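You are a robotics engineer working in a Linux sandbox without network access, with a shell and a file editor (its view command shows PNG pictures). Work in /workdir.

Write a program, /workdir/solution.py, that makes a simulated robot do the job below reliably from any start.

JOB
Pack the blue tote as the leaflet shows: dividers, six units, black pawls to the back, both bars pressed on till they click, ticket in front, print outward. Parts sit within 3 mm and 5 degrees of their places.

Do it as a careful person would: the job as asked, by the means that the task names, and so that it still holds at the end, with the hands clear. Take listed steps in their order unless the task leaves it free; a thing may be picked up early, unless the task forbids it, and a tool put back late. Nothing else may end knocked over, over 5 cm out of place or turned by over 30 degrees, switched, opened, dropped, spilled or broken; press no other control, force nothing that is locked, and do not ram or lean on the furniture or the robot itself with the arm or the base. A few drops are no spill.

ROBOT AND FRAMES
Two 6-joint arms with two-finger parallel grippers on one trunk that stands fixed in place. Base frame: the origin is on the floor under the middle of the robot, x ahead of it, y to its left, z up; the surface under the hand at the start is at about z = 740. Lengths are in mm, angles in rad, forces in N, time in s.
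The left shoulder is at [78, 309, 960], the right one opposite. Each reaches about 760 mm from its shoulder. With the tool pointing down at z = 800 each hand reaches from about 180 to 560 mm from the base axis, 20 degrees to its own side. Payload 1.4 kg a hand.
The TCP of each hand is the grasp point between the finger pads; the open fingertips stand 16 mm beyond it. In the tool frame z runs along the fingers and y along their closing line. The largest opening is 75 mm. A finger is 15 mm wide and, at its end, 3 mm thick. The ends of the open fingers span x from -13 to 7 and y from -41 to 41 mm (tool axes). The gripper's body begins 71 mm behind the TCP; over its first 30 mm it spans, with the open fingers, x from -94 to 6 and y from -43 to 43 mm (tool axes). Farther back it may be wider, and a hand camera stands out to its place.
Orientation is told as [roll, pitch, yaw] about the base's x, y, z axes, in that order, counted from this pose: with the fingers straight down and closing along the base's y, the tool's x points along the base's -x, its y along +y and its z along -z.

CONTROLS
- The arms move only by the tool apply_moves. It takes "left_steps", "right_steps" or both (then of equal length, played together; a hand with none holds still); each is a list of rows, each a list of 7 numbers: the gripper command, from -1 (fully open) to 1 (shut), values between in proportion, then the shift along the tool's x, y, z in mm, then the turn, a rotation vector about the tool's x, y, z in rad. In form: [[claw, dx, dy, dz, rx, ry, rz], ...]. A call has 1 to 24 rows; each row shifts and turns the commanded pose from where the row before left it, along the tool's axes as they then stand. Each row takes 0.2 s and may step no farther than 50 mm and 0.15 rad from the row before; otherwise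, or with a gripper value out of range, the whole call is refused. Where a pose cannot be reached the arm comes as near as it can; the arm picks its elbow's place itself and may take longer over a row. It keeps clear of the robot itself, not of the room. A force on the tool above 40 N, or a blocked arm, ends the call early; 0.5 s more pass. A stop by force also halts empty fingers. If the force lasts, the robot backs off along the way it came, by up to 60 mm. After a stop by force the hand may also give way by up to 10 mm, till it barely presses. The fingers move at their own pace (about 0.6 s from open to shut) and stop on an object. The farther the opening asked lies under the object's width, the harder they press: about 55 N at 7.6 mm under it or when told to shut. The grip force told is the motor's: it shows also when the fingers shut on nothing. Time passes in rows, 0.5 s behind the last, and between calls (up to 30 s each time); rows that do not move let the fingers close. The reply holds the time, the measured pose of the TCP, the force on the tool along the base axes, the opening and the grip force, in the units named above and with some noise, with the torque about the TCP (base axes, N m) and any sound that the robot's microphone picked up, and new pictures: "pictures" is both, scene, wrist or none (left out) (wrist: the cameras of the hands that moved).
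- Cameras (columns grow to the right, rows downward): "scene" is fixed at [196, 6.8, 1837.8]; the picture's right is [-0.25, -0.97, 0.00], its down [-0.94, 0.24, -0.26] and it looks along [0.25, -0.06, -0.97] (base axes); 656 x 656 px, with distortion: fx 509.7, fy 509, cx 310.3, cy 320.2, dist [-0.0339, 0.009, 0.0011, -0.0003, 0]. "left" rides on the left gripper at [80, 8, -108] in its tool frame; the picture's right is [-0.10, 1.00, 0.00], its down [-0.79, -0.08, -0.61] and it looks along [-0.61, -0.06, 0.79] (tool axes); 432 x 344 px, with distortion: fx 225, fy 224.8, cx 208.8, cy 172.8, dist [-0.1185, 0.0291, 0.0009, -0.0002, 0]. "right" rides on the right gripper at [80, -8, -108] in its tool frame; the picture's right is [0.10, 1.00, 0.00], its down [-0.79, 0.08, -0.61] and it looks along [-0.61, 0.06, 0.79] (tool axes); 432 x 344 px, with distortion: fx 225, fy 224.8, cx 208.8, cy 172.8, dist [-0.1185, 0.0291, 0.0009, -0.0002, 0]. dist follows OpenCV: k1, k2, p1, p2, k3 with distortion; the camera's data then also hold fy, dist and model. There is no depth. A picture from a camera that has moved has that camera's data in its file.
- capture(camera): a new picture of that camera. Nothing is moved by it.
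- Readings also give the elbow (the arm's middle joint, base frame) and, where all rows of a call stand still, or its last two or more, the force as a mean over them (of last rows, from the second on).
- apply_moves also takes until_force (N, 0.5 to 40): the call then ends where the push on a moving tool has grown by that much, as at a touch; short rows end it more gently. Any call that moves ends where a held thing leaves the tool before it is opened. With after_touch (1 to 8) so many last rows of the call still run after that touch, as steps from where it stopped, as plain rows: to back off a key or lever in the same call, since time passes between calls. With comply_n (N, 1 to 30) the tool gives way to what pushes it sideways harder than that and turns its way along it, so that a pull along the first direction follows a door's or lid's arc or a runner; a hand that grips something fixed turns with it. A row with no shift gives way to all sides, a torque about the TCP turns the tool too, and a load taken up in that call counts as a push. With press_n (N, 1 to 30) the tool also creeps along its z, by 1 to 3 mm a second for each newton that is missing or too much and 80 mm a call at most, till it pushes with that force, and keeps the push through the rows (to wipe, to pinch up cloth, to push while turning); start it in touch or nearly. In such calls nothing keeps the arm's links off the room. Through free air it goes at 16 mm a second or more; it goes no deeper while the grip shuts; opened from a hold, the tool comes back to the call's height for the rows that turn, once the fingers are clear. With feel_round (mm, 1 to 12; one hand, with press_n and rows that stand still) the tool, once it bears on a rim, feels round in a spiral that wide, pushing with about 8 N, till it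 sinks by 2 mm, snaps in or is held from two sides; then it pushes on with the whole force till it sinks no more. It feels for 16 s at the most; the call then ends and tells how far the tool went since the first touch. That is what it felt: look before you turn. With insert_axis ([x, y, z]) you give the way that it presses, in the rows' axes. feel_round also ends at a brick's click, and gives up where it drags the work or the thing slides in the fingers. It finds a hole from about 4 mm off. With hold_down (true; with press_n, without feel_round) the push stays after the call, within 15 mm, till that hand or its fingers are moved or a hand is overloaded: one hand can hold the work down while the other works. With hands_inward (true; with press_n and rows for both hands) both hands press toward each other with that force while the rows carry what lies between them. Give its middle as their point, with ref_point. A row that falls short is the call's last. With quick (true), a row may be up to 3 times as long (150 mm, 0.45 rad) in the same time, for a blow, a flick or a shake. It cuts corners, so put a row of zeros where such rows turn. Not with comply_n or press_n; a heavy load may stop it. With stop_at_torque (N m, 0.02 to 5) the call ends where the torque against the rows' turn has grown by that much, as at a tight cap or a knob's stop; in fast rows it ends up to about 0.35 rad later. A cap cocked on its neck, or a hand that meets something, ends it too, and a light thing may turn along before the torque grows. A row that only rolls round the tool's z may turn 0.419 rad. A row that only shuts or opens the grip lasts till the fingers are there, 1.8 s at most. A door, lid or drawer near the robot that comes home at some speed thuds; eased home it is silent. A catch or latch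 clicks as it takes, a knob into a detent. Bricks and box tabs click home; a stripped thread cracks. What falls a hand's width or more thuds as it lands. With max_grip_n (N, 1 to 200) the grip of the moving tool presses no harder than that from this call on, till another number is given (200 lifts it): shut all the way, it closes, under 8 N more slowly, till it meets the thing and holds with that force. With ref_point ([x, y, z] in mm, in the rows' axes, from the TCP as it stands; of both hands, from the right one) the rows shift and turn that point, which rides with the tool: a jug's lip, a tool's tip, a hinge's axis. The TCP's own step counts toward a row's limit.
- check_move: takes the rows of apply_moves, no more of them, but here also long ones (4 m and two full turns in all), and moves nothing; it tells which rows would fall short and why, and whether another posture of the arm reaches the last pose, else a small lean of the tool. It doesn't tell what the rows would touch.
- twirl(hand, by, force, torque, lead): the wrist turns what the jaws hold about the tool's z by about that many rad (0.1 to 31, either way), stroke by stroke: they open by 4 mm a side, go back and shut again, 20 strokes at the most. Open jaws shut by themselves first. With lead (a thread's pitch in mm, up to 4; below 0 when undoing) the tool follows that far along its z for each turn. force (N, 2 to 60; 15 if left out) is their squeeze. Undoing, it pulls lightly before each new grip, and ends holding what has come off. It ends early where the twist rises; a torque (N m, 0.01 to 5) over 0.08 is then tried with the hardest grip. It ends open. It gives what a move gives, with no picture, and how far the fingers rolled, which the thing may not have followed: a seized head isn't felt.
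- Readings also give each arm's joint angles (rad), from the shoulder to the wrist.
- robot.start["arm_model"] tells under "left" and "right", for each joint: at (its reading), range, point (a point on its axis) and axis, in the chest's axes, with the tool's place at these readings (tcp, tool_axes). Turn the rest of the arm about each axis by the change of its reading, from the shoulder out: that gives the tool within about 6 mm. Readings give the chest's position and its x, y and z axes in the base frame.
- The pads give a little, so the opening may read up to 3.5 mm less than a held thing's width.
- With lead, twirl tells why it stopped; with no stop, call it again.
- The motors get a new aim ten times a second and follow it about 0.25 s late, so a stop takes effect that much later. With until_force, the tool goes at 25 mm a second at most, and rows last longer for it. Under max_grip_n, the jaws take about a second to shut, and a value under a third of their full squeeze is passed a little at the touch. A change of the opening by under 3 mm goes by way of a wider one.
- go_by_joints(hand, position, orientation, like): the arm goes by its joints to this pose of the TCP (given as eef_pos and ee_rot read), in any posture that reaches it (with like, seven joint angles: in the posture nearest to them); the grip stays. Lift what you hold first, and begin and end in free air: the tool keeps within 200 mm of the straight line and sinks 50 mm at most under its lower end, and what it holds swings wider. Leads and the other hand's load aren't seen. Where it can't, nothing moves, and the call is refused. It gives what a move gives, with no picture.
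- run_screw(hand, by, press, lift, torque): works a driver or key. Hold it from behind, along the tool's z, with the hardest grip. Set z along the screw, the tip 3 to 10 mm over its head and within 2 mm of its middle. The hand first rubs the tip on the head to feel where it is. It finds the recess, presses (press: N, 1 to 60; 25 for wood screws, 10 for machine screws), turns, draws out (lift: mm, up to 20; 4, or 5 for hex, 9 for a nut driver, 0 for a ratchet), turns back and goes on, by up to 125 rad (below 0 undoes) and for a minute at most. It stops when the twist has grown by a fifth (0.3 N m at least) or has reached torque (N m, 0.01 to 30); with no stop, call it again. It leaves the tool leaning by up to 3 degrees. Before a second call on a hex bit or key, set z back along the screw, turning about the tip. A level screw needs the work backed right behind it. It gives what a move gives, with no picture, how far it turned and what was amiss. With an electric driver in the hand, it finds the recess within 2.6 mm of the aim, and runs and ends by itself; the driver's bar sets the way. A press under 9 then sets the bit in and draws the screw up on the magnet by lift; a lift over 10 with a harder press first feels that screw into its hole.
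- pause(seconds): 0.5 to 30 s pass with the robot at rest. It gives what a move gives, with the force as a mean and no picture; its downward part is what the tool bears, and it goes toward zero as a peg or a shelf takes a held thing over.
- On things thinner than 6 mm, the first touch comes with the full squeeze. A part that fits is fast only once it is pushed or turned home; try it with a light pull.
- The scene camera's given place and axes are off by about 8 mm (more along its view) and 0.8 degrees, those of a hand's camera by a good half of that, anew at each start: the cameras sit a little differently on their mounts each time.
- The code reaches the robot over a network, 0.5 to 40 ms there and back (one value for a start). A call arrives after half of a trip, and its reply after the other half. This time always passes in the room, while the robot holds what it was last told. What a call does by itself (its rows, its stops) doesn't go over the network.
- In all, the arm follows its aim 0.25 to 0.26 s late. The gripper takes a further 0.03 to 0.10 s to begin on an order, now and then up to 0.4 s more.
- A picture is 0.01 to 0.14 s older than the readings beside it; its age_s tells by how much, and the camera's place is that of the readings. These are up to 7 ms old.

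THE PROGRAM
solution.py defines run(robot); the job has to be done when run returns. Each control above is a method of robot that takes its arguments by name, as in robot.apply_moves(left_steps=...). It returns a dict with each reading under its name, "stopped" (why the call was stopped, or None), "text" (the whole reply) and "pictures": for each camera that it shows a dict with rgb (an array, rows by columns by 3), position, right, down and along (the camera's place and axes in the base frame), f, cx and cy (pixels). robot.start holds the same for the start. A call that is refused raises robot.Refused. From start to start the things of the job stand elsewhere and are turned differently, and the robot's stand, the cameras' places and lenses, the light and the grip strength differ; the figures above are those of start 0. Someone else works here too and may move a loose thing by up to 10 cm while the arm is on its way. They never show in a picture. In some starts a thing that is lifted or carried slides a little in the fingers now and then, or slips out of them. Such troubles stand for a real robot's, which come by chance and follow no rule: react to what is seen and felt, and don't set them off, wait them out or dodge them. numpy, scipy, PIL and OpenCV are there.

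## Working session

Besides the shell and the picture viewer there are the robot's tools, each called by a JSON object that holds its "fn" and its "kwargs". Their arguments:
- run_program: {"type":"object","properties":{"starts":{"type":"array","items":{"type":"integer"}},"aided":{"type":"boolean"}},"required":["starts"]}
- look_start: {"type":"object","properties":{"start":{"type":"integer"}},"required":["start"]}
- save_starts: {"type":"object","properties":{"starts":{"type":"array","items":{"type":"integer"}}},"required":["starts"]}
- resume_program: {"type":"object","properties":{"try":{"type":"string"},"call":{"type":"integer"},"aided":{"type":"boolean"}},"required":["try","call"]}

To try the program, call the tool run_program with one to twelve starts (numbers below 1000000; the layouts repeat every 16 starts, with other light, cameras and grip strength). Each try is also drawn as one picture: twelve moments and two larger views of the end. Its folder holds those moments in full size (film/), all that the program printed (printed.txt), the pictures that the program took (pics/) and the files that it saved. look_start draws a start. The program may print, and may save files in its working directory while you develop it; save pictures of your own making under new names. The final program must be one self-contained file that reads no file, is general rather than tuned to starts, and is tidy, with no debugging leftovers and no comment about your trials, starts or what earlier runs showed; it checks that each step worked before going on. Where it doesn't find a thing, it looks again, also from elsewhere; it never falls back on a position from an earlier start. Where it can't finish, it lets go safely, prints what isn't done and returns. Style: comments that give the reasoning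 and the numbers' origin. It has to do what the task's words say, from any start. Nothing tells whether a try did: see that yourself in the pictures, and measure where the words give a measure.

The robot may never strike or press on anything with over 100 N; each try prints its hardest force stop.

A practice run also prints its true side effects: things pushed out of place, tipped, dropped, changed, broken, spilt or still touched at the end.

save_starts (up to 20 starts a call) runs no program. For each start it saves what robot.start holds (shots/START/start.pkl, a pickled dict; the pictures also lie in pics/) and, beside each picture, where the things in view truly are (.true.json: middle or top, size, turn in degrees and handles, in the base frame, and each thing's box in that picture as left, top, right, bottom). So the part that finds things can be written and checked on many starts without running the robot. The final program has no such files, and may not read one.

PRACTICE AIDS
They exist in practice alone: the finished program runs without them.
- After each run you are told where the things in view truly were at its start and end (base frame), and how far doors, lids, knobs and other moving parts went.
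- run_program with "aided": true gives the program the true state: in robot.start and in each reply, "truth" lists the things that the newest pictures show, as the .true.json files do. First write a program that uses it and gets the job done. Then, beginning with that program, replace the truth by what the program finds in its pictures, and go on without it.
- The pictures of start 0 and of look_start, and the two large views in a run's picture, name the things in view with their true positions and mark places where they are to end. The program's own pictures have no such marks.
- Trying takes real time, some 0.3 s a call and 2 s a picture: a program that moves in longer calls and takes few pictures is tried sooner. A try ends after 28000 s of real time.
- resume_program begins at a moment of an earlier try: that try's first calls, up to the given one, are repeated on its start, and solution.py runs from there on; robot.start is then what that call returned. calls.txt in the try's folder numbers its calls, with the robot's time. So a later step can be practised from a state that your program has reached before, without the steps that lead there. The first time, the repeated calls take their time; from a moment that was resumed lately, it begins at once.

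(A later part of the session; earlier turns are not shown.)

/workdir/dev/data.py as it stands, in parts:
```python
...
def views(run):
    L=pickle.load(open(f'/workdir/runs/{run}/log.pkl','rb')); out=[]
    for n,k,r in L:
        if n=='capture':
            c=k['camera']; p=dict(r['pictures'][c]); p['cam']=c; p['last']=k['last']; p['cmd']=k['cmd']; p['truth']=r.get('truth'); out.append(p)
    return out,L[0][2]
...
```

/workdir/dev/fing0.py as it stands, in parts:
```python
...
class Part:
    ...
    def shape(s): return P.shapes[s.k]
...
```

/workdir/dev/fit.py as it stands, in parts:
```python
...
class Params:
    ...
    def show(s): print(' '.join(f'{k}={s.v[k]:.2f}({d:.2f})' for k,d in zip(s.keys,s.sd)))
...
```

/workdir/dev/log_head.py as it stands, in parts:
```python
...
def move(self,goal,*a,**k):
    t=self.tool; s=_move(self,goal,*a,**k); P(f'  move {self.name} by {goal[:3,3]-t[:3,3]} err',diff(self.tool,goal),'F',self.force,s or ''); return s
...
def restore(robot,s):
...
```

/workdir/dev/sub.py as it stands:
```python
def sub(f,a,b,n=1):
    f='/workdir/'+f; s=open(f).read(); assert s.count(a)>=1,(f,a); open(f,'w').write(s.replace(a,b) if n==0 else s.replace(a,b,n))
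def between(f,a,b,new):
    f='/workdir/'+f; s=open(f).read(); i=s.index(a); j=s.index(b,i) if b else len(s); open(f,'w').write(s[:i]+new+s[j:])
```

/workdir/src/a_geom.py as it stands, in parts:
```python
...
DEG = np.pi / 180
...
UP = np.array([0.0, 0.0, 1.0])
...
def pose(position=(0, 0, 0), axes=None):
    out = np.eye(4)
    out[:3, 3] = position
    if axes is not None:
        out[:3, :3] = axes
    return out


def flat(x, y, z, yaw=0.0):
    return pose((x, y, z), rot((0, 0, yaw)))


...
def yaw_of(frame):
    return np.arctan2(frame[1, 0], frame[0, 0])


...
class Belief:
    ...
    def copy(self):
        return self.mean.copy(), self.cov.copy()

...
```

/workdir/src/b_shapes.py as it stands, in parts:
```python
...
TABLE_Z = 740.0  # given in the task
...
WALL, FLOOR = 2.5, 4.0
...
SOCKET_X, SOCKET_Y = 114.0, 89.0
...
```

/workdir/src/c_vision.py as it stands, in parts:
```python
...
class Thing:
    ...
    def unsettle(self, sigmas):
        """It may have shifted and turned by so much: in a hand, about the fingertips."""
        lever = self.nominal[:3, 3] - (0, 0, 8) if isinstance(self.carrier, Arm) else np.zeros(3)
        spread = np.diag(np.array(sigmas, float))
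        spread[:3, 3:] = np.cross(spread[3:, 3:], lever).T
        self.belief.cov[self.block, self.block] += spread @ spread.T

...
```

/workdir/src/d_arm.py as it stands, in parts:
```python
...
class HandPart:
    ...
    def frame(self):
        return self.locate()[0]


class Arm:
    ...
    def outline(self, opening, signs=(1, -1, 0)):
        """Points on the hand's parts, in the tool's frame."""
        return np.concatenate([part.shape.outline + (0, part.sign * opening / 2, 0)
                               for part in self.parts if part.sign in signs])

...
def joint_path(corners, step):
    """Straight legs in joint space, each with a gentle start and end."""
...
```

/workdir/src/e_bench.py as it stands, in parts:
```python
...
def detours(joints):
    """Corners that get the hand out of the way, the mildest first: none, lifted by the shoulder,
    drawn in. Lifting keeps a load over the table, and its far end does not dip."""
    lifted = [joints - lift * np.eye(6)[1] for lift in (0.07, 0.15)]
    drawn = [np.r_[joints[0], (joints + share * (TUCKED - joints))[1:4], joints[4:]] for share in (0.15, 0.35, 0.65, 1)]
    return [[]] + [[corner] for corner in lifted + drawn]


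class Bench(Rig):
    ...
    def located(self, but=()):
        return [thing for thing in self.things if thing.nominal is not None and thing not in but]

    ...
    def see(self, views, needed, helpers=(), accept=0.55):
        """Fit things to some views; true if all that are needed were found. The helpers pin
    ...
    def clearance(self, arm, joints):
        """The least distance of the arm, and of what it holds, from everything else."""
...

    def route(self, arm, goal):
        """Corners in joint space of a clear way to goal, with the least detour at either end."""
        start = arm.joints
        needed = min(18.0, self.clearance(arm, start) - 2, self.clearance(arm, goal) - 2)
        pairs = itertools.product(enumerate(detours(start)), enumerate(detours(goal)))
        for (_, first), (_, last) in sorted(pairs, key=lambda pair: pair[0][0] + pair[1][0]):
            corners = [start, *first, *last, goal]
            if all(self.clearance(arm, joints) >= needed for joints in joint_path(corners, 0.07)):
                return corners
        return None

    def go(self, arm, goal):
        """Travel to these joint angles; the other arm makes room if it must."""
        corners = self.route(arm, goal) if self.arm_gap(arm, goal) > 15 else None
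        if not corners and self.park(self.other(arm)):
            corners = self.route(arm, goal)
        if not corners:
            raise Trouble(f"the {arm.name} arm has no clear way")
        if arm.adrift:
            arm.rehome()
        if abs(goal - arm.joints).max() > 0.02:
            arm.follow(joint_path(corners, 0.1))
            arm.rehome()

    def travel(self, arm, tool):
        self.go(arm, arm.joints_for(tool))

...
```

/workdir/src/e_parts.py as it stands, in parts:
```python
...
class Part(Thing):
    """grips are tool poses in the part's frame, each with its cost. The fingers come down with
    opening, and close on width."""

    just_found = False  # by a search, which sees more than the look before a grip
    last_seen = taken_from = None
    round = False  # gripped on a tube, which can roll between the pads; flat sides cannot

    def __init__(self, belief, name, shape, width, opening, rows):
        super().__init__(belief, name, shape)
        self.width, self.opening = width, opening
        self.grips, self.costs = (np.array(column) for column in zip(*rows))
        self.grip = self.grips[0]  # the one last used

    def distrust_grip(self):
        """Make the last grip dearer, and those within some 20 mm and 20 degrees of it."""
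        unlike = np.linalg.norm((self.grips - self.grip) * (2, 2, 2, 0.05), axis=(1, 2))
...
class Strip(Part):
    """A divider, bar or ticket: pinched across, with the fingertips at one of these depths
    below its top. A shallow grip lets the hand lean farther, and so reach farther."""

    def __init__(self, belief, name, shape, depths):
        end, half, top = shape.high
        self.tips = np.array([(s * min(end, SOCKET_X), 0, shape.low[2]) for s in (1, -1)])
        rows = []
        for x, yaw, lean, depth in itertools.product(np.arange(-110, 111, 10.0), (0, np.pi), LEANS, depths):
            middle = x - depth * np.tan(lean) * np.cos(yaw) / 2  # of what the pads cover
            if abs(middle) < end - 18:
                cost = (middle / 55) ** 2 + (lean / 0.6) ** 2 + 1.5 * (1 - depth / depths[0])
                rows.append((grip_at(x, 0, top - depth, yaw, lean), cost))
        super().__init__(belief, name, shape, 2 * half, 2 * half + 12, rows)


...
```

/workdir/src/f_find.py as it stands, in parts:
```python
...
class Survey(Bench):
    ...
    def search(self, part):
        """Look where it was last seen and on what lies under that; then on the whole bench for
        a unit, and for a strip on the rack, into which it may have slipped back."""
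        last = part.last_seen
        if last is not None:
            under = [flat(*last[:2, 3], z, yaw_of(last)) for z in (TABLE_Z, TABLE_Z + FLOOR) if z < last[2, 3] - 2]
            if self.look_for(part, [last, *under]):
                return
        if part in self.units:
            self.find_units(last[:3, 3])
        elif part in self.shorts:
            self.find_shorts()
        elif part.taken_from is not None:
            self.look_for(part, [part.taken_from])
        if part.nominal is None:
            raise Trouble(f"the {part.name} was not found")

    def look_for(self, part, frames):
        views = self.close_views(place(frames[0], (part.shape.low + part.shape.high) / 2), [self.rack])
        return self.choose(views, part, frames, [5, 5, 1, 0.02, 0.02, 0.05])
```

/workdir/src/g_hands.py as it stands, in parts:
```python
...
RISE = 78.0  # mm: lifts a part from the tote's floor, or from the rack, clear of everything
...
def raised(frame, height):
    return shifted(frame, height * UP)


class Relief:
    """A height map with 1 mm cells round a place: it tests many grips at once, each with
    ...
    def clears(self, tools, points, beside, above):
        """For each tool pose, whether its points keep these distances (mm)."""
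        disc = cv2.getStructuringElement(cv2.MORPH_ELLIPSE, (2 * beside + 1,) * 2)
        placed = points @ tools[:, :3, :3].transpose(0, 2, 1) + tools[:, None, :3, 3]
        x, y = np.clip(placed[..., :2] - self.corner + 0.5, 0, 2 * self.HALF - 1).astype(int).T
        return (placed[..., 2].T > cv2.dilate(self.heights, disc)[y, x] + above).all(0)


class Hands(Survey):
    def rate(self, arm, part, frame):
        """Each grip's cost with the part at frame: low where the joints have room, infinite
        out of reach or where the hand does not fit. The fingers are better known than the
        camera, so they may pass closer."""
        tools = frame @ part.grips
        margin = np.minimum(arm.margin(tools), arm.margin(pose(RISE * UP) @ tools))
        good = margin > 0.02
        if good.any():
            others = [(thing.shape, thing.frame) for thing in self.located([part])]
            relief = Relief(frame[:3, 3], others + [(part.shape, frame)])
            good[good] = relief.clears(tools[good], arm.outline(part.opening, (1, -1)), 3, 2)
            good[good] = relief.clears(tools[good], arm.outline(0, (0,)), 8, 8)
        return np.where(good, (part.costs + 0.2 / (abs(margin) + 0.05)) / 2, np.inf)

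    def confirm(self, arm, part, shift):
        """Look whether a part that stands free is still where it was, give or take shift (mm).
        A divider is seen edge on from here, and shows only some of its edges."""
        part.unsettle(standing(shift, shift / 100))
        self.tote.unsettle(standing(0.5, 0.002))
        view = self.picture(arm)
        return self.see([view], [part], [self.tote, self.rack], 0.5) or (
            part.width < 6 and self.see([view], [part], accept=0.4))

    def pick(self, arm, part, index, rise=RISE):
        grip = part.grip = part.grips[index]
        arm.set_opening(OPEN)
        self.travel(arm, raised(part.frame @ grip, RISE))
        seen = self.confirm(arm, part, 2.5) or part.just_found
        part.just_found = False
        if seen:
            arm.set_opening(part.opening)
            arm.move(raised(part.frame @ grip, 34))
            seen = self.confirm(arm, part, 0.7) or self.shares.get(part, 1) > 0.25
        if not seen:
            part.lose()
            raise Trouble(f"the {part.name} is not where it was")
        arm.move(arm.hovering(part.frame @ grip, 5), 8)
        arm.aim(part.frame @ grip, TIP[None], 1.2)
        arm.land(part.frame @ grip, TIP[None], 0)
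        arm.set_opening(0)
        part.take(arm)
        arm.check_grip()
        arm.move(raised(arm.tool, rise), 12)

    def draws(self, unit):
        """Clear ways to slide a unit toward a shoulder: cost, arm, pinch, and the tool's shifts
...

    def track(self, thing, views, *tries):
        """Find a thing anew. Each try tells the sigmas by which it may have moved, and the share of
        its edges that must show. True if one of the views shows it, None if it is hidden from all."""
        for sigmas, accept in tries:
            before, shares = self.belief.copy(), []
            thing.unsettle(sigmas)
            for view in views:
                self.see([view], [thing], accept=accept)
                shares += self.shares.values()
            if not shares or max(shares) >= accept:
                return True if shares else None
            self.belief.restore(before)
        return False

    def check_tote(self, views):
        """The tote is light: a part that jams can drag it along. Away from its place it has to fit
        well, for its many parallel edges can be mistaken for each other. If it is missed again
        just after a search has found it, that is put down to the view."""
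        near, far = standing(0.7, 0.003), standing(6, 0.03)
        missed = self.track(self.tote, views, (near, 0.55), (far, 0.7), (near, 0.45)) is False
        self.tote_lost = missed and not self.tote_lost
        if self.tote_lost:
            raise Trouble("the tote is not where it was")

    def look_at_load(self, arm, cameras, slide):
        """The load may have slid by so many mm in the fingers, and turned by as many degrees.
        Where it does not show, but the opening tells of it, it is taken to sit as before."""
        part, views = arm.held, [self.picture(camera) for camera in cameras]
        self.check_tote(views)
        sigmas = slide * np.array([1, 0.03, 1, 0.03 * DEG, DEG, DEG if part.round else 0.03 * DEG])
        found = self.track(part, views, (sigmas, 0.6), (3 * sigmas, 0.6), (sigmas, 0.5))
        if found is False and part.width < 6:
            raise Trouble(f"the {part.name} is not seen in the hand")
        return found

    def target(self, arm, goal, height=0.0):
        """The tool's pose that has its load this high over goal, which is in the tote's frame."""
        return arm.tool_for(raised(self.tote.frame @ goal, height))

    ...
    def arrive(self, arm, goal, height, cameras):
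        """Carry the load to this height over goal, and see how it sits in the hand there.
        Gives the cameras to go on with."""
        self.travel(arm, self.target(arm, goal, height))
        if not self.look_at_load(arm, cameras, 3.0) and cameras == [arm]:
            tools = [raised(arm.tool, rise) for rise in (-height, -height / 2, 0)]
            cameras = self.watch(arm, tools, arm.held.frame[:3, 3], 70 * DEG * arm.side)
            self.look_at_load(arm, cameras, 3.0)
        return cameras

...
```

```bash
cd /workdir; awk -F'[][ ]' '$2>=550 && $2<=640' runs/037_start127/log.txt | grep -v "see#" | cut -c1-175; awk -F'[][ ]' '$2>=396 && $2<=408' runs/037_start130/log.txt | grep -v "see#" | cut -c1-250
```

```text
[555 980s]   load True [-5.  89.2 96. ] r[-0.1 -0.2  0.4] inhand [ 1.1 -0.1 -2.2 -0.1 -0.4 -0.1]
[556 984s]   move right by [  5.7   1.1 -16.3] err [-0.6 -2.5 -2.4] r[-0.6  0.4  0.1] F [-0.6 -1.2 -0.4] 
[558 984s]   load True [-0.5 87.8 77. ] r[-0.1  0.1  0. ] inhand [ 1.5 -0.1 -2.7 -0.2 -0.4 -0.2]
[565 995s]   aim False in 7: 2.1 -> [-1.2 -1.4 -0.1 -1.2 -1.3  0.1 -0.4  0.1 -0. ]
[566 996s]   land 1 err [1.2 1.5 1.7 1.2 1.4 0.6] F [-0.2  0.3 -0.4] 
[567 998s]   move right by [-0.4  0.   5.6] err [-1.2 -0.5 -4.1] r[-0.4  0.3  0.1] F [3.4 5.4 0.7] 
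[569 998s]   load True [-0.6 88.8 74.9] r[ 0.   0.1 -0. ] inhand [ 1.7 -0.1 -3.1 -0.2 -0.4 -0.3]
[570 1001s]   aim True in 1: 0.9 -> [-0.2  0.5  0.  -0.2  0.6 -0.  -0.  -0.1 -0. ]
[571 1002s]   land 1 err [ 0.4 -0.8  1.1  0.4 -0.7  1.5] F [-1.  -3.5 -1. ] 
[572 1004s]   move right by [ -0.4   0.8 -15.4] err [ 1.7  2.3 13.3] r[ 0.6 -0.6  0.1] F [1.7 3.4 3. ] 
[572 1004s]   lowered False -5 [2.  2.9 9.9 2.  2.3 7.4] F [1.7 3.4 3. ]
[574 1004s]   load True [ 1.6 91.6 74.1] r[ 0.6 -0.3  0.2] inhand [ 2.  -0.2 -3.2 -0.3  0.1 -0.3]
[575 1008s]   move right by [ 0.   0.  24.4] err [ 0.6 -0.3  1.6] r[ 0.2 -0.1  0.1] F [-0.1 -0.8 -0.3] 
[575 1008s] TROUBLE the bar does not go in
[579 1012s]   load True [  1.1  91.1 100.1] r[ 0.9 -0.4  0.2] inhand [ 2.4 -0.2 -3.5 -0.3  0.1 -0.3]
[580 1015s]   move right by [ -0.2  -0.6 -20.3] err [ 0.  -0.9 -1.4] r[-0.2  0.1  0.1] F [-0.1  0.2 -1.7] 
[582 1015s]   load True [ 0.3 89.2 78.1] r[ 0.3 -0.2 -0.1] inhand [ 2.3 -0.2 -3.4 -0.3  0.1 -0.3]
[583 1018s]   aim True in 1: 1.0 -> [-0.2  0.3 -0.  -0.2  0.5  0.   0.1  0.  -0. ]
[585 1021s]   land 1 err [ 0.6 -0.7  1.6  0.6 -0.5  1.3] F [1.7 4.6 0.8] 
[586 1023s]   move right by [ -0.5   0.5 -15.4] err [ 2.1  3.3 14.3] r[ 0.6 -0.9  0.4] F [1.3 3.5 4.2] 
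[586 1023s]   lowered False -5 [ 2.6  4.6 11.7  2.6  3.   7.9] F [1.3 3.5 4.2]
[588 1023s]   load True [ 1.9 92.5 74.4] r[ 0.6 -0.5  0.3] inhand [ 2.8 -0.2 -3.9 -0.3  0.6 -0.3]
[589 1027s]   move right by [ 0.   0.  24.5] err [-0.3 -0.9 -1.5] r[-0.2 -0.   0.1] F [ 1.   2.  -0.4] 
[589 1027s] TROUBLE the bar does not go in
[595 1034s]   load True [ 2.8 87.8 93.4] r[-0.4  0.8  0. ] inhand [ 1.1 -0.2 -1.1 -0.3  0.9 -0.4]
[596 1037s]   move right by [ -1.1   2.3 -14.3] err [-1.   1.2  0.3] r[0.  0.2 0.3] F [ 1.2  2.4 -0.6] 
[598 1037s]   load True [ 1.6 91.4 79.5] r[ 0.6 -0.2  0.2] inhand [ 0.8 -0.1 -0.8 -0.3  0.9 -0.4]
[603 1045s]   aim True in 5: 1.6 -> [-0.4 -0.2  0.  -0.4 -0.4 -0.  -0.1 -0.   0. ]
[604 1047s]   land 1 err [ 1.1 -0.4  0.4  1.1  0.8  0.2] F [ 0.2  0.2 -0.7] 
[605 1049s]   move right by [ -1.1  -0.3 -14.3] err [ 2.2  2.7 13.9] r[ 0.1 -0.6  0.6] F [1.1 0.4 3. ] 
[605 1049s]   lowered False -5 [ 2.5  4.2 10.5  2.5  1.9  8.1] F [1.1 0.4 3. ]
[607 1049s]   load True [ 3.7 92.6 74.3] r[ 0.2 -0.6  0.6] inhand [ 0.7 -0.1 -0.5 -0.3  1.1 -0.4]
[608 1052s]   move right by [ 0.   0.  24.8] err [0.4 0.5 0.1] r[-0.1 -0.   0.2] F [2.3 4.2 0.4] 
[608 1052s] TROUBLE the bar does not go in
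[614 1058s]   load True [-3.3 88.3 98.7] r[ 0.1 -0.   0.1] inhand [ 1.8 -0.2 -2.5 -0.3  1.1 -0.4]
[615 1061s]   move right by [  2.8   1.9 -19.1] err [0.6 0.2 1. ] r[-0.   0.1  0. ] F [-0.4  1.2 -0.5] 
[617 1061s]   load True [-0.4 90.6 80.8] r[ 0.6 -0.3 -0. ] inhand [ 2.1 -0.2 -2.9 -0.3  1.1 -0.4]
[617 1061s]   aim True in 0: 0.1 -> [ 0.1 -0.   0.   0.1 -0.  -0.   0.  -0.1  0. ]
[618 1064s]   land 1 err [0.  0.4 1.3 0.  0.3 1.4] F [ 0.   0.2 -0.9] 
[619 1066s]   move right by [ -0.1  -0.4 -15.4] err [0.3 0.2 6.2] r[-0.  -0.4 -0.1] F [-0.1  0.5  1.8] 
[619 1066s]   lowered True -5 [0.5 0.  2.3 0.5 0.2 0.6] F [-0.1  0.5  1.8]
[621 1066s]   load True [-1.3 88.9 65.4] r[-0.1 -0.4  0. ] inhand [ 1.9 -0.2 -2.8 -0.3  1.  -0.4]
[623 1071s]   move right by [ 0.  0. 55.] err [0.4 1.7 4.3] r[ 0.7 -0.5  0.1] F [ 0.1  0.6 -0.2] 
[626 1072s] INSERTED True
[626 1072s] TRUTH bar [506.0, 157.0, 806.0] -90.0 0 [795.0, 817.0] tote ([505.0, 68.0], -90.0) | est [ 0.1 89.1 65.9] r[-0.1  0.   0. ]
[634 1094s]   move left by [  1.6  -0.2 -33.1] err [-0.   0.1  0.1] r[-0.   0.1  0. ] F [-0.9  1.  -1. ] 
[634 1094s]   aim True in 0: 0.1 -> [ 0.1 -0.1  0.   0.  -0.1 -0. ]
[635 1096s]   land 3 err [0.  0.1 0.9] F [-1.4  0.6  0.5] 
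[636 1098s]   push 8 [-2.   1.6 10.4]
[637 1099s]   robot: heard: snap
[637 1099s]   push 12 [-1.1  0.2 15.2]
[639 1102s]   move left by [ 0.  0. 40.] err [-0.   0.1  2.5] r[-0.1 -0.2 -0.1] F [ 1.7 -1.1  0.9] 
[640 1103s] PICK right bar [ 490.2 -284.3] 0 tip [-10.    0.    4.7] lean 20
[397 696s]   move left by [  9.9  -1.4 -40.9] err [ 0.6 -0.5 -7.5] r[-0.   0.3  0.1] F [ 5.5 -0.4  0.2] 
[399 698s]   move left by [  3.5   1.1 -21.3] err [-2.7 -0.1 -7.1] r[ 0.2  0.9 -0.1] F [ 5.3  0.5 -0.7] 
[399 698s]   aim True in 0: 0.5 -> [ 0.5  0.2  0.  -0.1 -0.1  0.1]
[400 700s]   land 0 err [-1.3  0.5  6.2] F [ 0.6 -0.4  0.3] 
[402 704s]   robot: stopped in row 11 (left hand): the force on the tool passed its limit at 40 N (the readings are from after the stop); the commanded pose is now the measured one
[402 704s] TROUBLE the left arm did not get there: stopped in row 11 (left hand): the force on the tool passed its limit at 40 N (the readings are from after the stop); the commanded pose is now the measured one
[407 717s]   load True [-48.3  86.1  83.7] r[ 0.3  0.1 -0.1] inhand [-0.7 -0.1 -0.2  0.   0.2  0. ]
[408 719s]   move left by [-0.1  3.4  0. ] err [-0.1 -1.4 -0.3] r[-0.3 -0.  -0.2] F [-0.1 -0.3 -0.6] 
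```

```bash
cd /workdir; awk -F'[][ ]' '$2>=147 && $2<=150 || $2==164' runs/037_start125/log.txt | cut -c1-175; sed -n 150,329p src/c_vision.py
```

```text
[147 311s] see#71 True tote:0.81 doubt 1.5 [-0.5  0.5 -0.1] r[-0.1 -0.  -0.1]
[147 311s] see#72 True tote:0.79 doubt 1.7 [ 0.4 -0.9  0.5] r[-0.2 -0.  -0.2]
[147 311s] see#73 False short:0.51 doubt 3.0 [ 0.  0. -0.] r[-0. -0. -0.]
[147 311s] see#74 True short:0.62 doubt 3.0 [-0.  -0.   0.3] r[0.  1.7 0. ]
[147 311s]   load True [-3.9 46.6 83.3] r[0.5 2.6 0.2] inhand [-0.1 -0.  -0.3  0.   1.7 -0. ]
[148 314s]   move left by [  4.7  -3.2 -14.5] err [-1.6  0.1 -0.1] r[ 0.2  0.5 -0. ] F [0.1 0.  0.8] 
[150 314s] see#75 True tote:0.78 doubt 0.9 [-0.   0.1 -0.2] r[-0.  -0.1 -0. ]
[150 314s] see#76 True tote:0.79 doubt 1.1 [ 0.  -0.1  0.1] r[-0.1  0.  -0. ]
[150 314s] see#77 False short:0.39 doubt 2.9 [ 0.  0. -0.] r[-0.  0.  0.]
[150 314s] see#78 True short:0.73 doubt 1.1 [-1.2  0.  -0.5] r[-0.   1.6 -0. ]
[150 314s]   load True [ 0.7 42.7 69.6] r[-0.5  0.6 -0. ] inhand [ 1.3  0.  -0.3  0.1  3.3 -0. ]
[164 336s] see#79 True tote:0.83 doubt 0.9 [ 0.   0.1 -0. ] r[ 0.  -0.1 -0. ]
[164 336s] see#80 True tote:0.85 doubt 1.9 [-0.1 -0.1 -0.3] r[ 0.   0.1 -0.1]
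[164 336s] see#81 True short:0.71 doubt 3.0 [-8.4  0.1 -9.3] r[ 0.2 11.3 -0.3]
[164 336s] see#82 True short:0.73 doubt 0.9 [-0.   0.1 -0.1] r[ 0.  -0.1  0. ]
[164 336s]   load True [-6.2 43.3 45.9] r[-0.3 10.6 -0. ] inhand [12.8  0.1  4.9  0.  14.4  0.1]
        self.sign = np.where(self.by_hue, 1, np.where(abs(ratio) > 0.5, np.sign(ratio), lit_from_above))

    def predict(self):
        """Each sample's offset from where its profile was taken, and its slope by the unknowns."""
        camera, camera_motion = self.view.locate()
        back = inv(camera)
        offsets = np.zeros(len(self.owner))
        slopes = np.zeros((len(self.owner), camera_motion.shape[1]))
        for k, thing in enumerate(self.things):
            mine = self.owner == k
            frame, motion = thing.locate()
            points = place(frame, self.local[mine])
            probes = place(back, points + 0.05 * np.r_[np.zeros((1, 3)), np.eye(3)][:, None])
            across = ((self.view.pixels(probes) - self.pixels[mine]) * self.normal[mine]).sum(-1)
            gradient = (across[1:] - across[0]).T / 0.05
            offsets[mine] = across[0]
            slopes[mine] = np.c_[gradient, np.cross(points, gradient)] @ (motion - camera_motion)
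        return offsets, slopes

    def profiles(self, offsets):
        """At these offsets (px) across each edge: a score (0 to 1) of how much the place
        looks like the edge, and the plain gradient, whose peak gives its place."""
        middle = self.pixels[:, None] + offsets[:, None] * self.normal[:, None]
        colours = np.mean([self.view.sample(middle + k * self.along[:, None]) for k in (-1.2, 0, 1.2)], 0)
        channel = (colours * self.mix[:, None]).sum(-1)
        bright = np.linalg.norm(colours, axis=-1) + 30
        cue = np.where(self.by_hue[:, None], channel / bright / 0.04, np.log(bright) / 0.07)
        score, slope = (
            np.where(self.sign[:, None] == 0, abs(change), change * self.sign[:, None])
            for change in (gaussian_filter1d(values, 0.8 / STEP, order=1, mode="nearest") / STEP
                           for values in (cue, channel)))
        peak = np.zeros(score.shape, bool)
        peak[:, 1:-1] = (slope[:, 1:-1] >= slope[:, :-2]) & (slope[:, 1:-1] > slope[:, 2:])
        return np.tanh(np.maximum(score, 0)) * (self.view.inside(middle, 1) & peak & (slope > 1.0)), slope


EDGE_SIGMA = 0.6  # px: with it a whole edge errs by 0.35 px, as rounded rims do
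SURE = 0.65  # a rating; right fits find 0.7 to 0.9 of the edges, half-right ones under 0.6


class Fit:
    """One try to fit things to some views. The belief's mean is prior + root @ draw."""

    def __init__(self, belief, views, things, hiding, root, rng):
        prior = belief.mean.copy()
        self.things, self.draw, self.shares, self.rating = things, np.zeros(len(prior)), {}, 0.0
        for scale in (np.inf, 5.0, 0.0, 0.0):  # px; edges are chosen anew after each stage
            belief.mean = prior + root @ self.draw
            self.edges = [Edges(view, things, hiding(view)) for view in views]
            self.edges = [edges for edges in self.edges if len(edges.owner) >= 8]
            if not self.edges:
                self.shares = {}
                break
            self.owner, self.weights, self.by_hue = self.gather(lambda e: (e.owner, e.weights, e.by_hue))
            spread = self.gather(Edges.predict)[1] @ root
            doubt = np.percentile(np.linalg.norm(spread, axis=1), 90)
            if scale == np.inf:
                self.doubt = doubt
            if scale and doubt > 0.8:
                self.measure(min(3.5 * min(doubt, scale) + 2, 110))
                axes = np.linalg.svd(spread, full_matrices=False)[2][:6 * len(things)]
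                self.draw += axes.T @ self.search(spread @ axes.T, axes @ self.draw, scale, rng)
            else:
                self.measure(4)
            for width in (3.0, 2.0, 2.0, 1.4, 1.4) if scale else (1.4, 1.2, 1.0):
                belief.mean = prior + root @ self.draw
                self.refine(root, width)
            if doubt <= 0.8 and scale < np.inf:
                break
        belief.mean = prior

    def gather(self, function):
        """The arrays that function gives for each view's edges, joined."""
        return [np.concatenate(arrays) for arrays in zip(*map(function, self.edges))]

    def measure(self, reach):
        self.offsets = np.arange(-np.ceil(reach) - 3, np.ceil(reach) + 3.1, STEP)
        self.score, self.slope = self.gather(lambda edges: edges.profiles(self.offsets))

    def match(self, expected, width):
        """The best edge near each expected offset, and its score."""
        nearness = np.exp(-0.5 * ((self.offsets - expected[:, None]) / width) ** 2)
        best = np.clip((self.score * nearness).argmax(1), 1, len(self.offsets) - 2)
        rows = np.arange(len(best))
        before, at, after = (self.slope[rows, best + k] for k in (-1, 0, 1))
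        fraction = np.clip(0.5 * (before - after) / np.minimum(before - 2 * at + after, -1e-6), -1, 1)
        return self.offsets[best] + STEP * fraction, self.score[rows, best]

    def search(self, spread, centre, scale, rng):
        """The likeliest draw from the prior, sought within some scale of the draw centre,
        at which the profiles were taken. spread turns draws into offsets (px).

        Annealing: draws are rated on blurred scores, and the best are shaken and
        rated again on sharper ones.
        """
        size = np.sqrt(np.mean(spread**2, 0))
        steps = rng.normal(size=(900, len(size))) * np.minimum(1.2, scale / (size + 1e-9))
        steps[0] = 0
        worth = np.where(self.by_hue, 1.0, 0.5) * np.sqrt(self.weights)
        worth *= 60 / worth.sum()  # a full match outweighs any draw that the prior allows
        blur = max(min(size.max(), scale) / 4, 1.0)
        while True:
            cells = blur / STEP
            scores = gaussian_filter1d(maximum_filter1d(self.score, 2 * int(cells) + 1), cells * 0.6)
            index = np.rint((steps @ spread.T - self.offsets[0]) / STEP).astype(int)
            rating = scores[np.arange(len(scores)), np.clip(index, 0, len(self.offsets) - 1)] @ worth
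            best = steps[np.argsort(0.5 * ((centre + steps) ** 2).sum(1) - rating)[:45]]
            if blur < 0.6:
                return best[0]
            shake = np.minimum(blur / (size + 1e-9), 0.6) * rng.normal(size=(855, len(size)))
            steps = np.r_[best, np.repeat(best, 19, 0) + shake * rng.uniform(0.3, 1.2, (855, 1))]
            blur *= 0.75

    def refine(self, root, width):
        """A robust Gauss-Newton step toward the edges found within width (px)."""
        expected, slopes = self.gather(Edges.predict)
        found, score = self.match(expected, width)
        spread, miss = slopes @ root, found - expected
        weights = self.weights * score / EDGE_SIGMA**2 / (1 + (miss / (0.6 * width)) ** 2) ** 2
        self.normal = np.eye(len(self.draw)) + spread.T @ (spread * weights[:, None])
        self.draw = np.linalg.solve(self.normal, spread.T @ (weights * (miss + spread @ self.draw)))
        self.good = (abs(miss) < 1.0) & (score > 0.3)
        self.shares = {}
        for k, thing in enumerate(self.things):
            mine = self.owner == k
            if mine.sum() >= 8:
                self.shares[thing] = np.average(self.good[mine], weights=self.weights[mine])
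        # A few edges may fit by chance, so some are counted as missed in any case.
        self.rating = self.good @ self.weights / (self.weights.sum() + 5) - self.draw @ self.draw / 300


def observe(belief, views, things, hiding, accept):
    """Update the belief from some views, and give the best fit, with the share of edges found
    of each thing that is in view. Nothing changes unless all of those reach the share accept.

    hiding(view) lists the (shape, frame) pairs of all else that may cover an edge.
    """
    rng = np.random.default_rng(0)
    values, vectors = np.linalg.eigh(belief.cov)
    root = vectors * np.sqrt(np.maximum(values, 0))
    fits = [Fit(belief, views, things, hiding, root, rng)]
    while len(fits) < 4 and fits[-1].shares and fits[-1].rating < SURE and fits[0].doubt > 2:
        fits.append(Fit(belief, views, things, hiding, root, rng))
    best = max(fits, key=lambda fit: fit.rating)
    if best.shares and min(best.shares.values()) >= accept:
        belief.mean = belief.mean + root @ best.draw
        belief.cov = root @ np.linalg.solve(best.normal, root.T)
    return best


def sweep(view, shape, height, centre, radius, yaws, bodies):
    """Coarse search for an upright shape whose frame lies at this height: its likeness (up
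    to 1) and frame at the best few places within radius of centre, the best first.

    The picture is flattened onto the plane of the shape's middle and correlated with
    a rendering of the shape at centre, among the other bodies.
    """
    origin, cell = view.locate()[0][:3, 3], 2.0
    middle = np.r_[centre[:2], height + (shape.low[2] + shape.high[2]) / 2]
    size = np.linalg.norm(np.maximum(-shape.low, shape.high)[:2]) + 12
    half, extra = int(size / cell), int(radius / cell)
    steps = cell * np.arange(-half - extra, half + extra + 1)
    points = middle + np.stack(np.meshgrid(steps, steps, [0.0], indexing="ij"), -1)[:, :, 0]
    pixels = view.project(points)
    ground = np.sqrt(np.maximum(view.sample(pixels), 0))  # the root tames highlights
    rays = points[extra:-extra, extra:-extra].reshape(-1, 3) - origin
    likeness = []
    for yaw in yaws:
        _, material, top, owner = trace_all([(shape, flat(*centre[:2], height, yaw))] + bodies, origin, rays)
        colours = np.sqrt(RGB[material] * np.where(top | (owner < 0), 1.0, 0.6)[:, None])
        template = cv2.GaussianBlur(colours.reshape(2 * half + 1, -1, 3).astype(np.float32), (0, 0), 0.8)
        mask = cv2.dilate((owner == 0).reshape(2 * half + 1, -1).astype(np.uint8), np.ones((11, 11)))
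        likeness.append(cv2.matchTemplate(ground, template, cv2.TM_CCOEFF_NORMED, mask=mask))
    likeness = np.nan_to_num(np.array(likeness), posinf=0) * view.inside(pixels[half:-half, half:-half])
    best = likeness.max(0)
    apart = int(min(shape.high[:2] - shape.low[:2]) / cell) | 1
    peaks = np.argwhere((best == cv2.dilate(best, np.ones((apart, apart)))) & (best > 0))
    peaks = sorted(peaks, key=lambda peak: -best[tuple(peak)])[:12]
    return [(best[i, j], flat(*(centre[:2] + cell * (np.array([i, j]) - extra)), height,
                              yaws[likeness[:, i, j].argmax()])) for i, j in peaks]
```

```bash
cd /workdir/dev; cat sub.py; cat > ed.py <<'E'
from sub import *
# --- parts
sub('e_parts.py','''    round = False  # gripped on a tube, which can roll between the pads; flat sides cannot
''','''    round = False  # gripped on a tube, which can roll between the pads; flat sides cannot
    sag = 0.0  # mm that it is carried higher, in case it slides in the fingers
''')
sub('e_parts.py','''    below its top. A shallow grip lets the hand lean farther, and so reach farther."""
''','''    below its top. A shallow grip lets the hand lean farther, but the part may slide out of it."""
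''')
sub('e_parts.py','''        self.tips = np.array([(s * min(end, SOCKET_X), 0, shape.low[2]) for s in (1, -1)])
''','''        self.tips = np.array([(s * min(end, SOCKET_X), 0, shape.low[2]) for s in (1, -1)])
        self.sag = 5 + 0.2 * end  # a slide turns it by up to 0.2 rad, which drops one end
''')
sub('e_parts.py','1.5 * (1 - depth / depths[0])','12 * (1 - depth / depths[0]) ** 2')
# --- route
between('e_bench.py','    def route(self, arm, goal):','    def go(self, arm, goal):','''    def route(self, arm, goal):
        """Corners in joint space of a clear way to goal, with the least detour at either end."""
        start = arm.joints
        at_ends = min(self.clearance(arm, start), self.clearance(arm, goal)) - 2
        pairs = itertools.product(enumerate(detours(start)), enumerate(detours(goal)))
        pairs = sorted(pairs, key=lambda pair: pair[0][0] + pair[1][0])
        for needed in sorted({min(at_ends, 18 + sag) for sag in (0, arm.held.sag if arm.held else 0)})[::-1]:
            for (_, first), (_, last) in pairs:
                corners = [start, *first, *last, goal]
                if all(self.clearance(arm, joints) >= needed for joints in joint_path(corners, 0.07)):
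                    return corners
        return None

''')
# --- search
sub('f_find.py','''        """Look where it was last seen and on what lies under that; then on the whole bench for
        a unit, and for a strip on the rack, into which it may have slipped back."""
        last = part.last_seen
        if last is not None:
            under = [flat(*last[:2, 3], z, yaw_of(last)) for z in (TABLE_Z, TABLE_Z + FLOOR) if z < last[2, 3] - 2]
            if self.look_for(part, [last, *under]):
                return
''','''        """Look where it was last seen, on what lies under that, and where it was taken from, for it
        may have slipped back; then on the whole bench for a unit, and on the rack for a strip."""
        last, home = part.last_seen, [part.taken_from] if part.taken_from is not None else []
        if last is not None:
            under = [flat(*last[:2, 3], z, yaw_of(last)) for z in (TABLE_Z, TABLE_Z + FLOOR) if z < last[2, 3] - 2]
            if self.look_for(part, [last, *under, *home]):
                return
''')
sub('f_find.py','''        elif part.taken_from is not None:
            self.look_for(part, [part.taken_from])
''','''        elif home:
            self.look_for(part, home)
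''')
# --- hands
between('g_hands.py','    def rate(self, arm, part, frame):','    def confirm(self','''    def has_room(self, arm, part, frame, grips):
        """For each grip, whether the hand fits there with the part at frame. The fingers are better
        known than the camera, so they may pass closer."""
        others = [(thing.shape, thing.frame) for thing in self.located([part])]
        relief, tools = Relief(frame[:3, 3], others + [(part.shape, frame)]), frame @ grips
        return (relief.clears(tools, arm.outline(part.opening, (1, -1)), 3, 2)
                & relief.clears(tools, arm.outline(0, (0,)), 8, 8))

    def rate(self, arm, part, frame, drop=0):
        """Each grip's cost with the part at frame, or let go so many mm over it: low where the
        joints have room, infinite out of reach or where the hand does not fit."""
        tools = frame @ part.grips
        margin = np.minimum(arm.margin(tools), arm.margin(pose(RISE * UP) @ tools))
        good = margin > 0.02
        if good.any():
            good[good] = self.has_room(arm, part, raised(frame, drop), part.grips[good])
        return np.where(good, (part.costs + 0.2 / (abs(margin) + 0.05)) / 2 + drop / 20, np.inf)

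    def aloft(self, arm, tool):
        """This pose, raised by the load's sag as far as the arm reaches."""
        tools = [raised(tool, share * arm.held.sag) for share in (1, 0.75, 0.5, 0.25)]
        return next((higher for higher in tools if arm.margin(higher) > 0.05), tool)

''')
sub('g_hands.py','''        arm.move(raised(arm.tool, rise), 12)

    def draws''','''        arm.move(self.aloft(arm, raised(arm.tool, rise)), 12)

    def draws''')
between('g_hands.py','    def track(self, thing','    def check_tote(self','''    def track(self, thing, views, *tries):
        """Find a thing anew. Each try tells the sigmas by which it may have moved, and the share of
        its edges that must show. True if it is found, None if it is hidden from all views. A view
        along a strip can miss its tilt, so a try that suits all views goes before one that suits some."""
        before, partly = self.belief.copy(), []
        for sigmas, accept in tries:
            thing.unsettle(sigmas)
            shares = []
            for view in views:
                self.see([view], [thing], accept=accept)
                shares += self.shares.values()
            if not shares or min(shares) >= accept:
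                return True if shares else None
            if max(shares) >= accept:
                partly.append(self.belief.copy())
            self.belief.restore(before)
        self.belief.restore(partly[0] if partly else before)
        return bool(partly)

''')
sub('g_hands.py','''        """The load may have slid by so many mm in the fingers, and turned by as many degrees.
        Where it does not show, but the opening tells of it, it is taken to sit as before."""''','''        """The load may have crept by so many mm in the fingers, and turned by as many degrees; a
        slide comes to some 9. Where it does not show, but the opening tells of it, it is taken
        to sit as before."""''')
sub('g_hands.py','def look_at_load(self, arm, cameras, slide):','def look_at_load(self, arm, cameras, creep):')
sub('g_hands.py','''        sigmas = slide * np.array([1, 0.03, 1, 0.03 * DEG, DEG, DEG if part.round else 0.03 * DEG])
        found = self.track(part, views, (sigmas, 0.6), (3 * sigmas, 0.6), (sigmas, 0.5))
''','''        free = np.array([1, 0.03, 1, 0.03 * DEG, DEG, DEG if part.round else 0.03 * DEG])
        found = self.track(part, views, (creep * free, 0.6), (9 * free, 0.6), (creep * free, 0.5))
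''')
sub('g_hands.py','''        self.travel(arm, self.target(arm, goal, height))
        if not self.look_at_load(arm, cameras, 3.0)''','''        self.travel(arm, self.aloft(arm, self.target(arm, goal, height)))
        if not self.look_at_load(arm, cameras, 3.0)''')
E
python ed.py; sed -n 1,40p ../src/h_job.py; grep -n "def restore" -A4 ../src/*.py; grep -n "def copy" -A4 ../src/*.py; grep -n "def unsettle" -A6 ../src/*.py
```

```text
def sub(f,a,b,n=1):
    f='/workdir/'+f; s=open(f).read(); assert s.count(a)>=1,(f,a); open(f,'w').write(s.replace(a,b) if n==0 else s.replace(a,b,n))
def between(f,a,b,new):
    f='/workdir/'+f; s=open(f).read(); i=s.index(a); j=s.index(b,i) if b else len(s); open(f,'w').write(s[:i]+new+s[j:])


# ----------------------------------------------------------------------------
# The job
# ----------------------------------------------------------------------------

HALF_TURN = flat(0, 0, 0, np.pi)

# A strip's places in the tote's frame, as the leaflet shows them, and the way there: the
# height at which it is about to meet its guides, the hover over that, how far it then goes
# in short strokes, the side from which the other hand watches, and how high over its place
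# it may seem to stand. The cameras see a seated strip up to 3 mm high; a bar with a pin
# beside its socket stands 10 mm high.
Seat = collections.namedtuple("Seat", "places entry hover gentle watch_yaw high")


def either_way(frame):
    return [frame, frame @ HALF_TURN]


# A divider's corners are cut off over 14 mm, and wedge in the tote if pushed beside the slots.
# That holds it 30 mm high; once past there, nothing but the floor stops it.
LONG_SEAT = Seat(either_way(flat(0, 0, FLOOR, np.pi / 2)), SLOT_TOP + 2, 10, 26, 40 * DEG, 8)
SHORT_SEATS = [Seat(either_way(flat(0, y, FLOOR)), SLOT_TOP + 2, 10, 26, 75 * DEG, 8) for y in (SLOT_Y, -SLOT_Y)]
BAR_SEATS = [Seat(either_way(flat(0, y, TOTE_RIM)), TOTE_RIM + PIN_LENGTH - 1, 7, 0, 80 * DEG, 6.5)
             for y in (SOCKET_Y, -SOCKET_Y)]
TICKET_SEAT = Seat([flat(-107.7, 0, 14, np.pi / 2)], POCKET_TOP, 0, 0, 20 * DEG, 3.8)
# The pocket leaves the ticket 1 mm of play, less than the arm can hit. So one corner is dipped
# into its open middle, laid against the tote's wall and slid into the pocket's side; these then
# guide the other corner in. Each row has the first corner's place (the aims lie 3 to 4 mm
# inside the walls), then the ticket's tilt, and its slew, which decides what touches first.
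TICKET_WAY = [(-113, 23, 78, 15, 0), (-112.5, 23, 46, 15, 1), (-103.5, 23, 46, 15, 1), (-104, 40, 46, 15, 1),
              (-104.5, 41, 45, 0, -1), (-105, 39, 38, 0, 0)]
BESIDE = 3.8  # mm: a strip that has gone down beside its guides is at least 5 mm off
# Cells that are hard to reach come first, while the others can still serve as stopovers.
CELLS = [flat(52.5 * x, 88.9 * y, FLOOR) for x, y in ((1, -1), (-1, -1), (1, 0), (1, 1), (-1, 0), (-1, 1))]
TUBE_IN_CELL = pose((3.8, 0, 0))  # a unit sits in the middle of its cell, its tube a little behind
# Where an insertion has failed, the next aims lie round the first (mm along and across).
AIM_OFFSETS = [(0, 0), (0, 0), (1.2, 0), (-1.2, 0), (0, 1.2), (0, -1.2)]
TRIES = 10
../src/a_geom.py:180:    def restore(self, state):
../src/a_geom.py-181-        self.mean, self.cov = (part.copy() for part in state)
../src/a_geom.py-182-
../src/a_geom.py-183-    def reset(self, block, sigmas):
../src/a_geom.py-184-        self.fade(block, np.zeros(len(sigmas)), sigmas)
../src/a_geom.py:177:    def copy(self):
../src/a_geom.py-178-        return self.mean.copy(), self.cov.copy()
../src/a_geom.py-179-
../src/a_geom.py-180-    def restore(self, state):
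../src/a_geom.py-181-        self.mean, self.cov = (part.copy() for part in state)
../src/c_vision.py:23:    def unsettle(self, sigmas):
../src/c_vision.py-24-        """It may have shifted and turned by so much: in a hand, about the fingertips."""
../src/c_vision.py-25-        lever = self.nominal[:3, 3] - (0, 0, 8) if isinstance(self.carrier, Arm) else np.zeros(3)
../src/c_vision.py-26-        spread = np.diag(np.array(sigmas, float))
../src/c_vision.py-27-        spread[:3, 3:] = np.cross(spread[3:, 3:], lever).T
../src/c_vision.py-28-        self.belief.cov[self.block, self.block] += spread @ spread.T
../src/c_vision.py-29-Traceback (most recent call last):
  File "/workdir/dev/ed.py", line 3, in <module>
    sub('e_parts.py','''    round = False  # gripped on a tube, which can roll between the pads; flat sides cannot
    ~~~^^^^^^^^^^^^^^^^^^^^^^^^^^^^^^^^^^^^^^^^^^^^^^^^^^^^^^^^^^^^^^^^^^^^^^^^^^^^^^^^^^^^^^^^^^^^^^^^^^^^^^^^^^^
    ''','''    round = False  # gripped on a tube, which can roll between the pads; flat sides cannot
    ^^^^^^^^^^^^^^^^^^^^^^^^^^^^^^^^^^^^^^^^^^^^^^^^^^^^^^^^^^^^^^^^^^^^^^^^^^^^^^^^^^^^^^^^^^^^^^^^^
        sag = 0.0  # mm that it is carried higher, in case it slides in the fingers
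        ^^^^^^^^^^^^^^^^^^^^^^^^^^^^^^^^^^^^^^^^^^^^^^^^^^^^^^^^^^^^^^^^^^^^^^^^^^^
    ''')
    ^^^^
  File "/workdir/dev/sub.py", line 2, in sub
    f='/workdir/'+f; s=open(f).read(); assert s.count(a)>=1,(f,a); open(f,'w').write(s.replace(a,b) if n==0 else s.replace(a,b,n))
                       ~~~~^^^
FileNotFoundError: [Errno 2] No such file or directory: '/workdir/e_parts.py'
```

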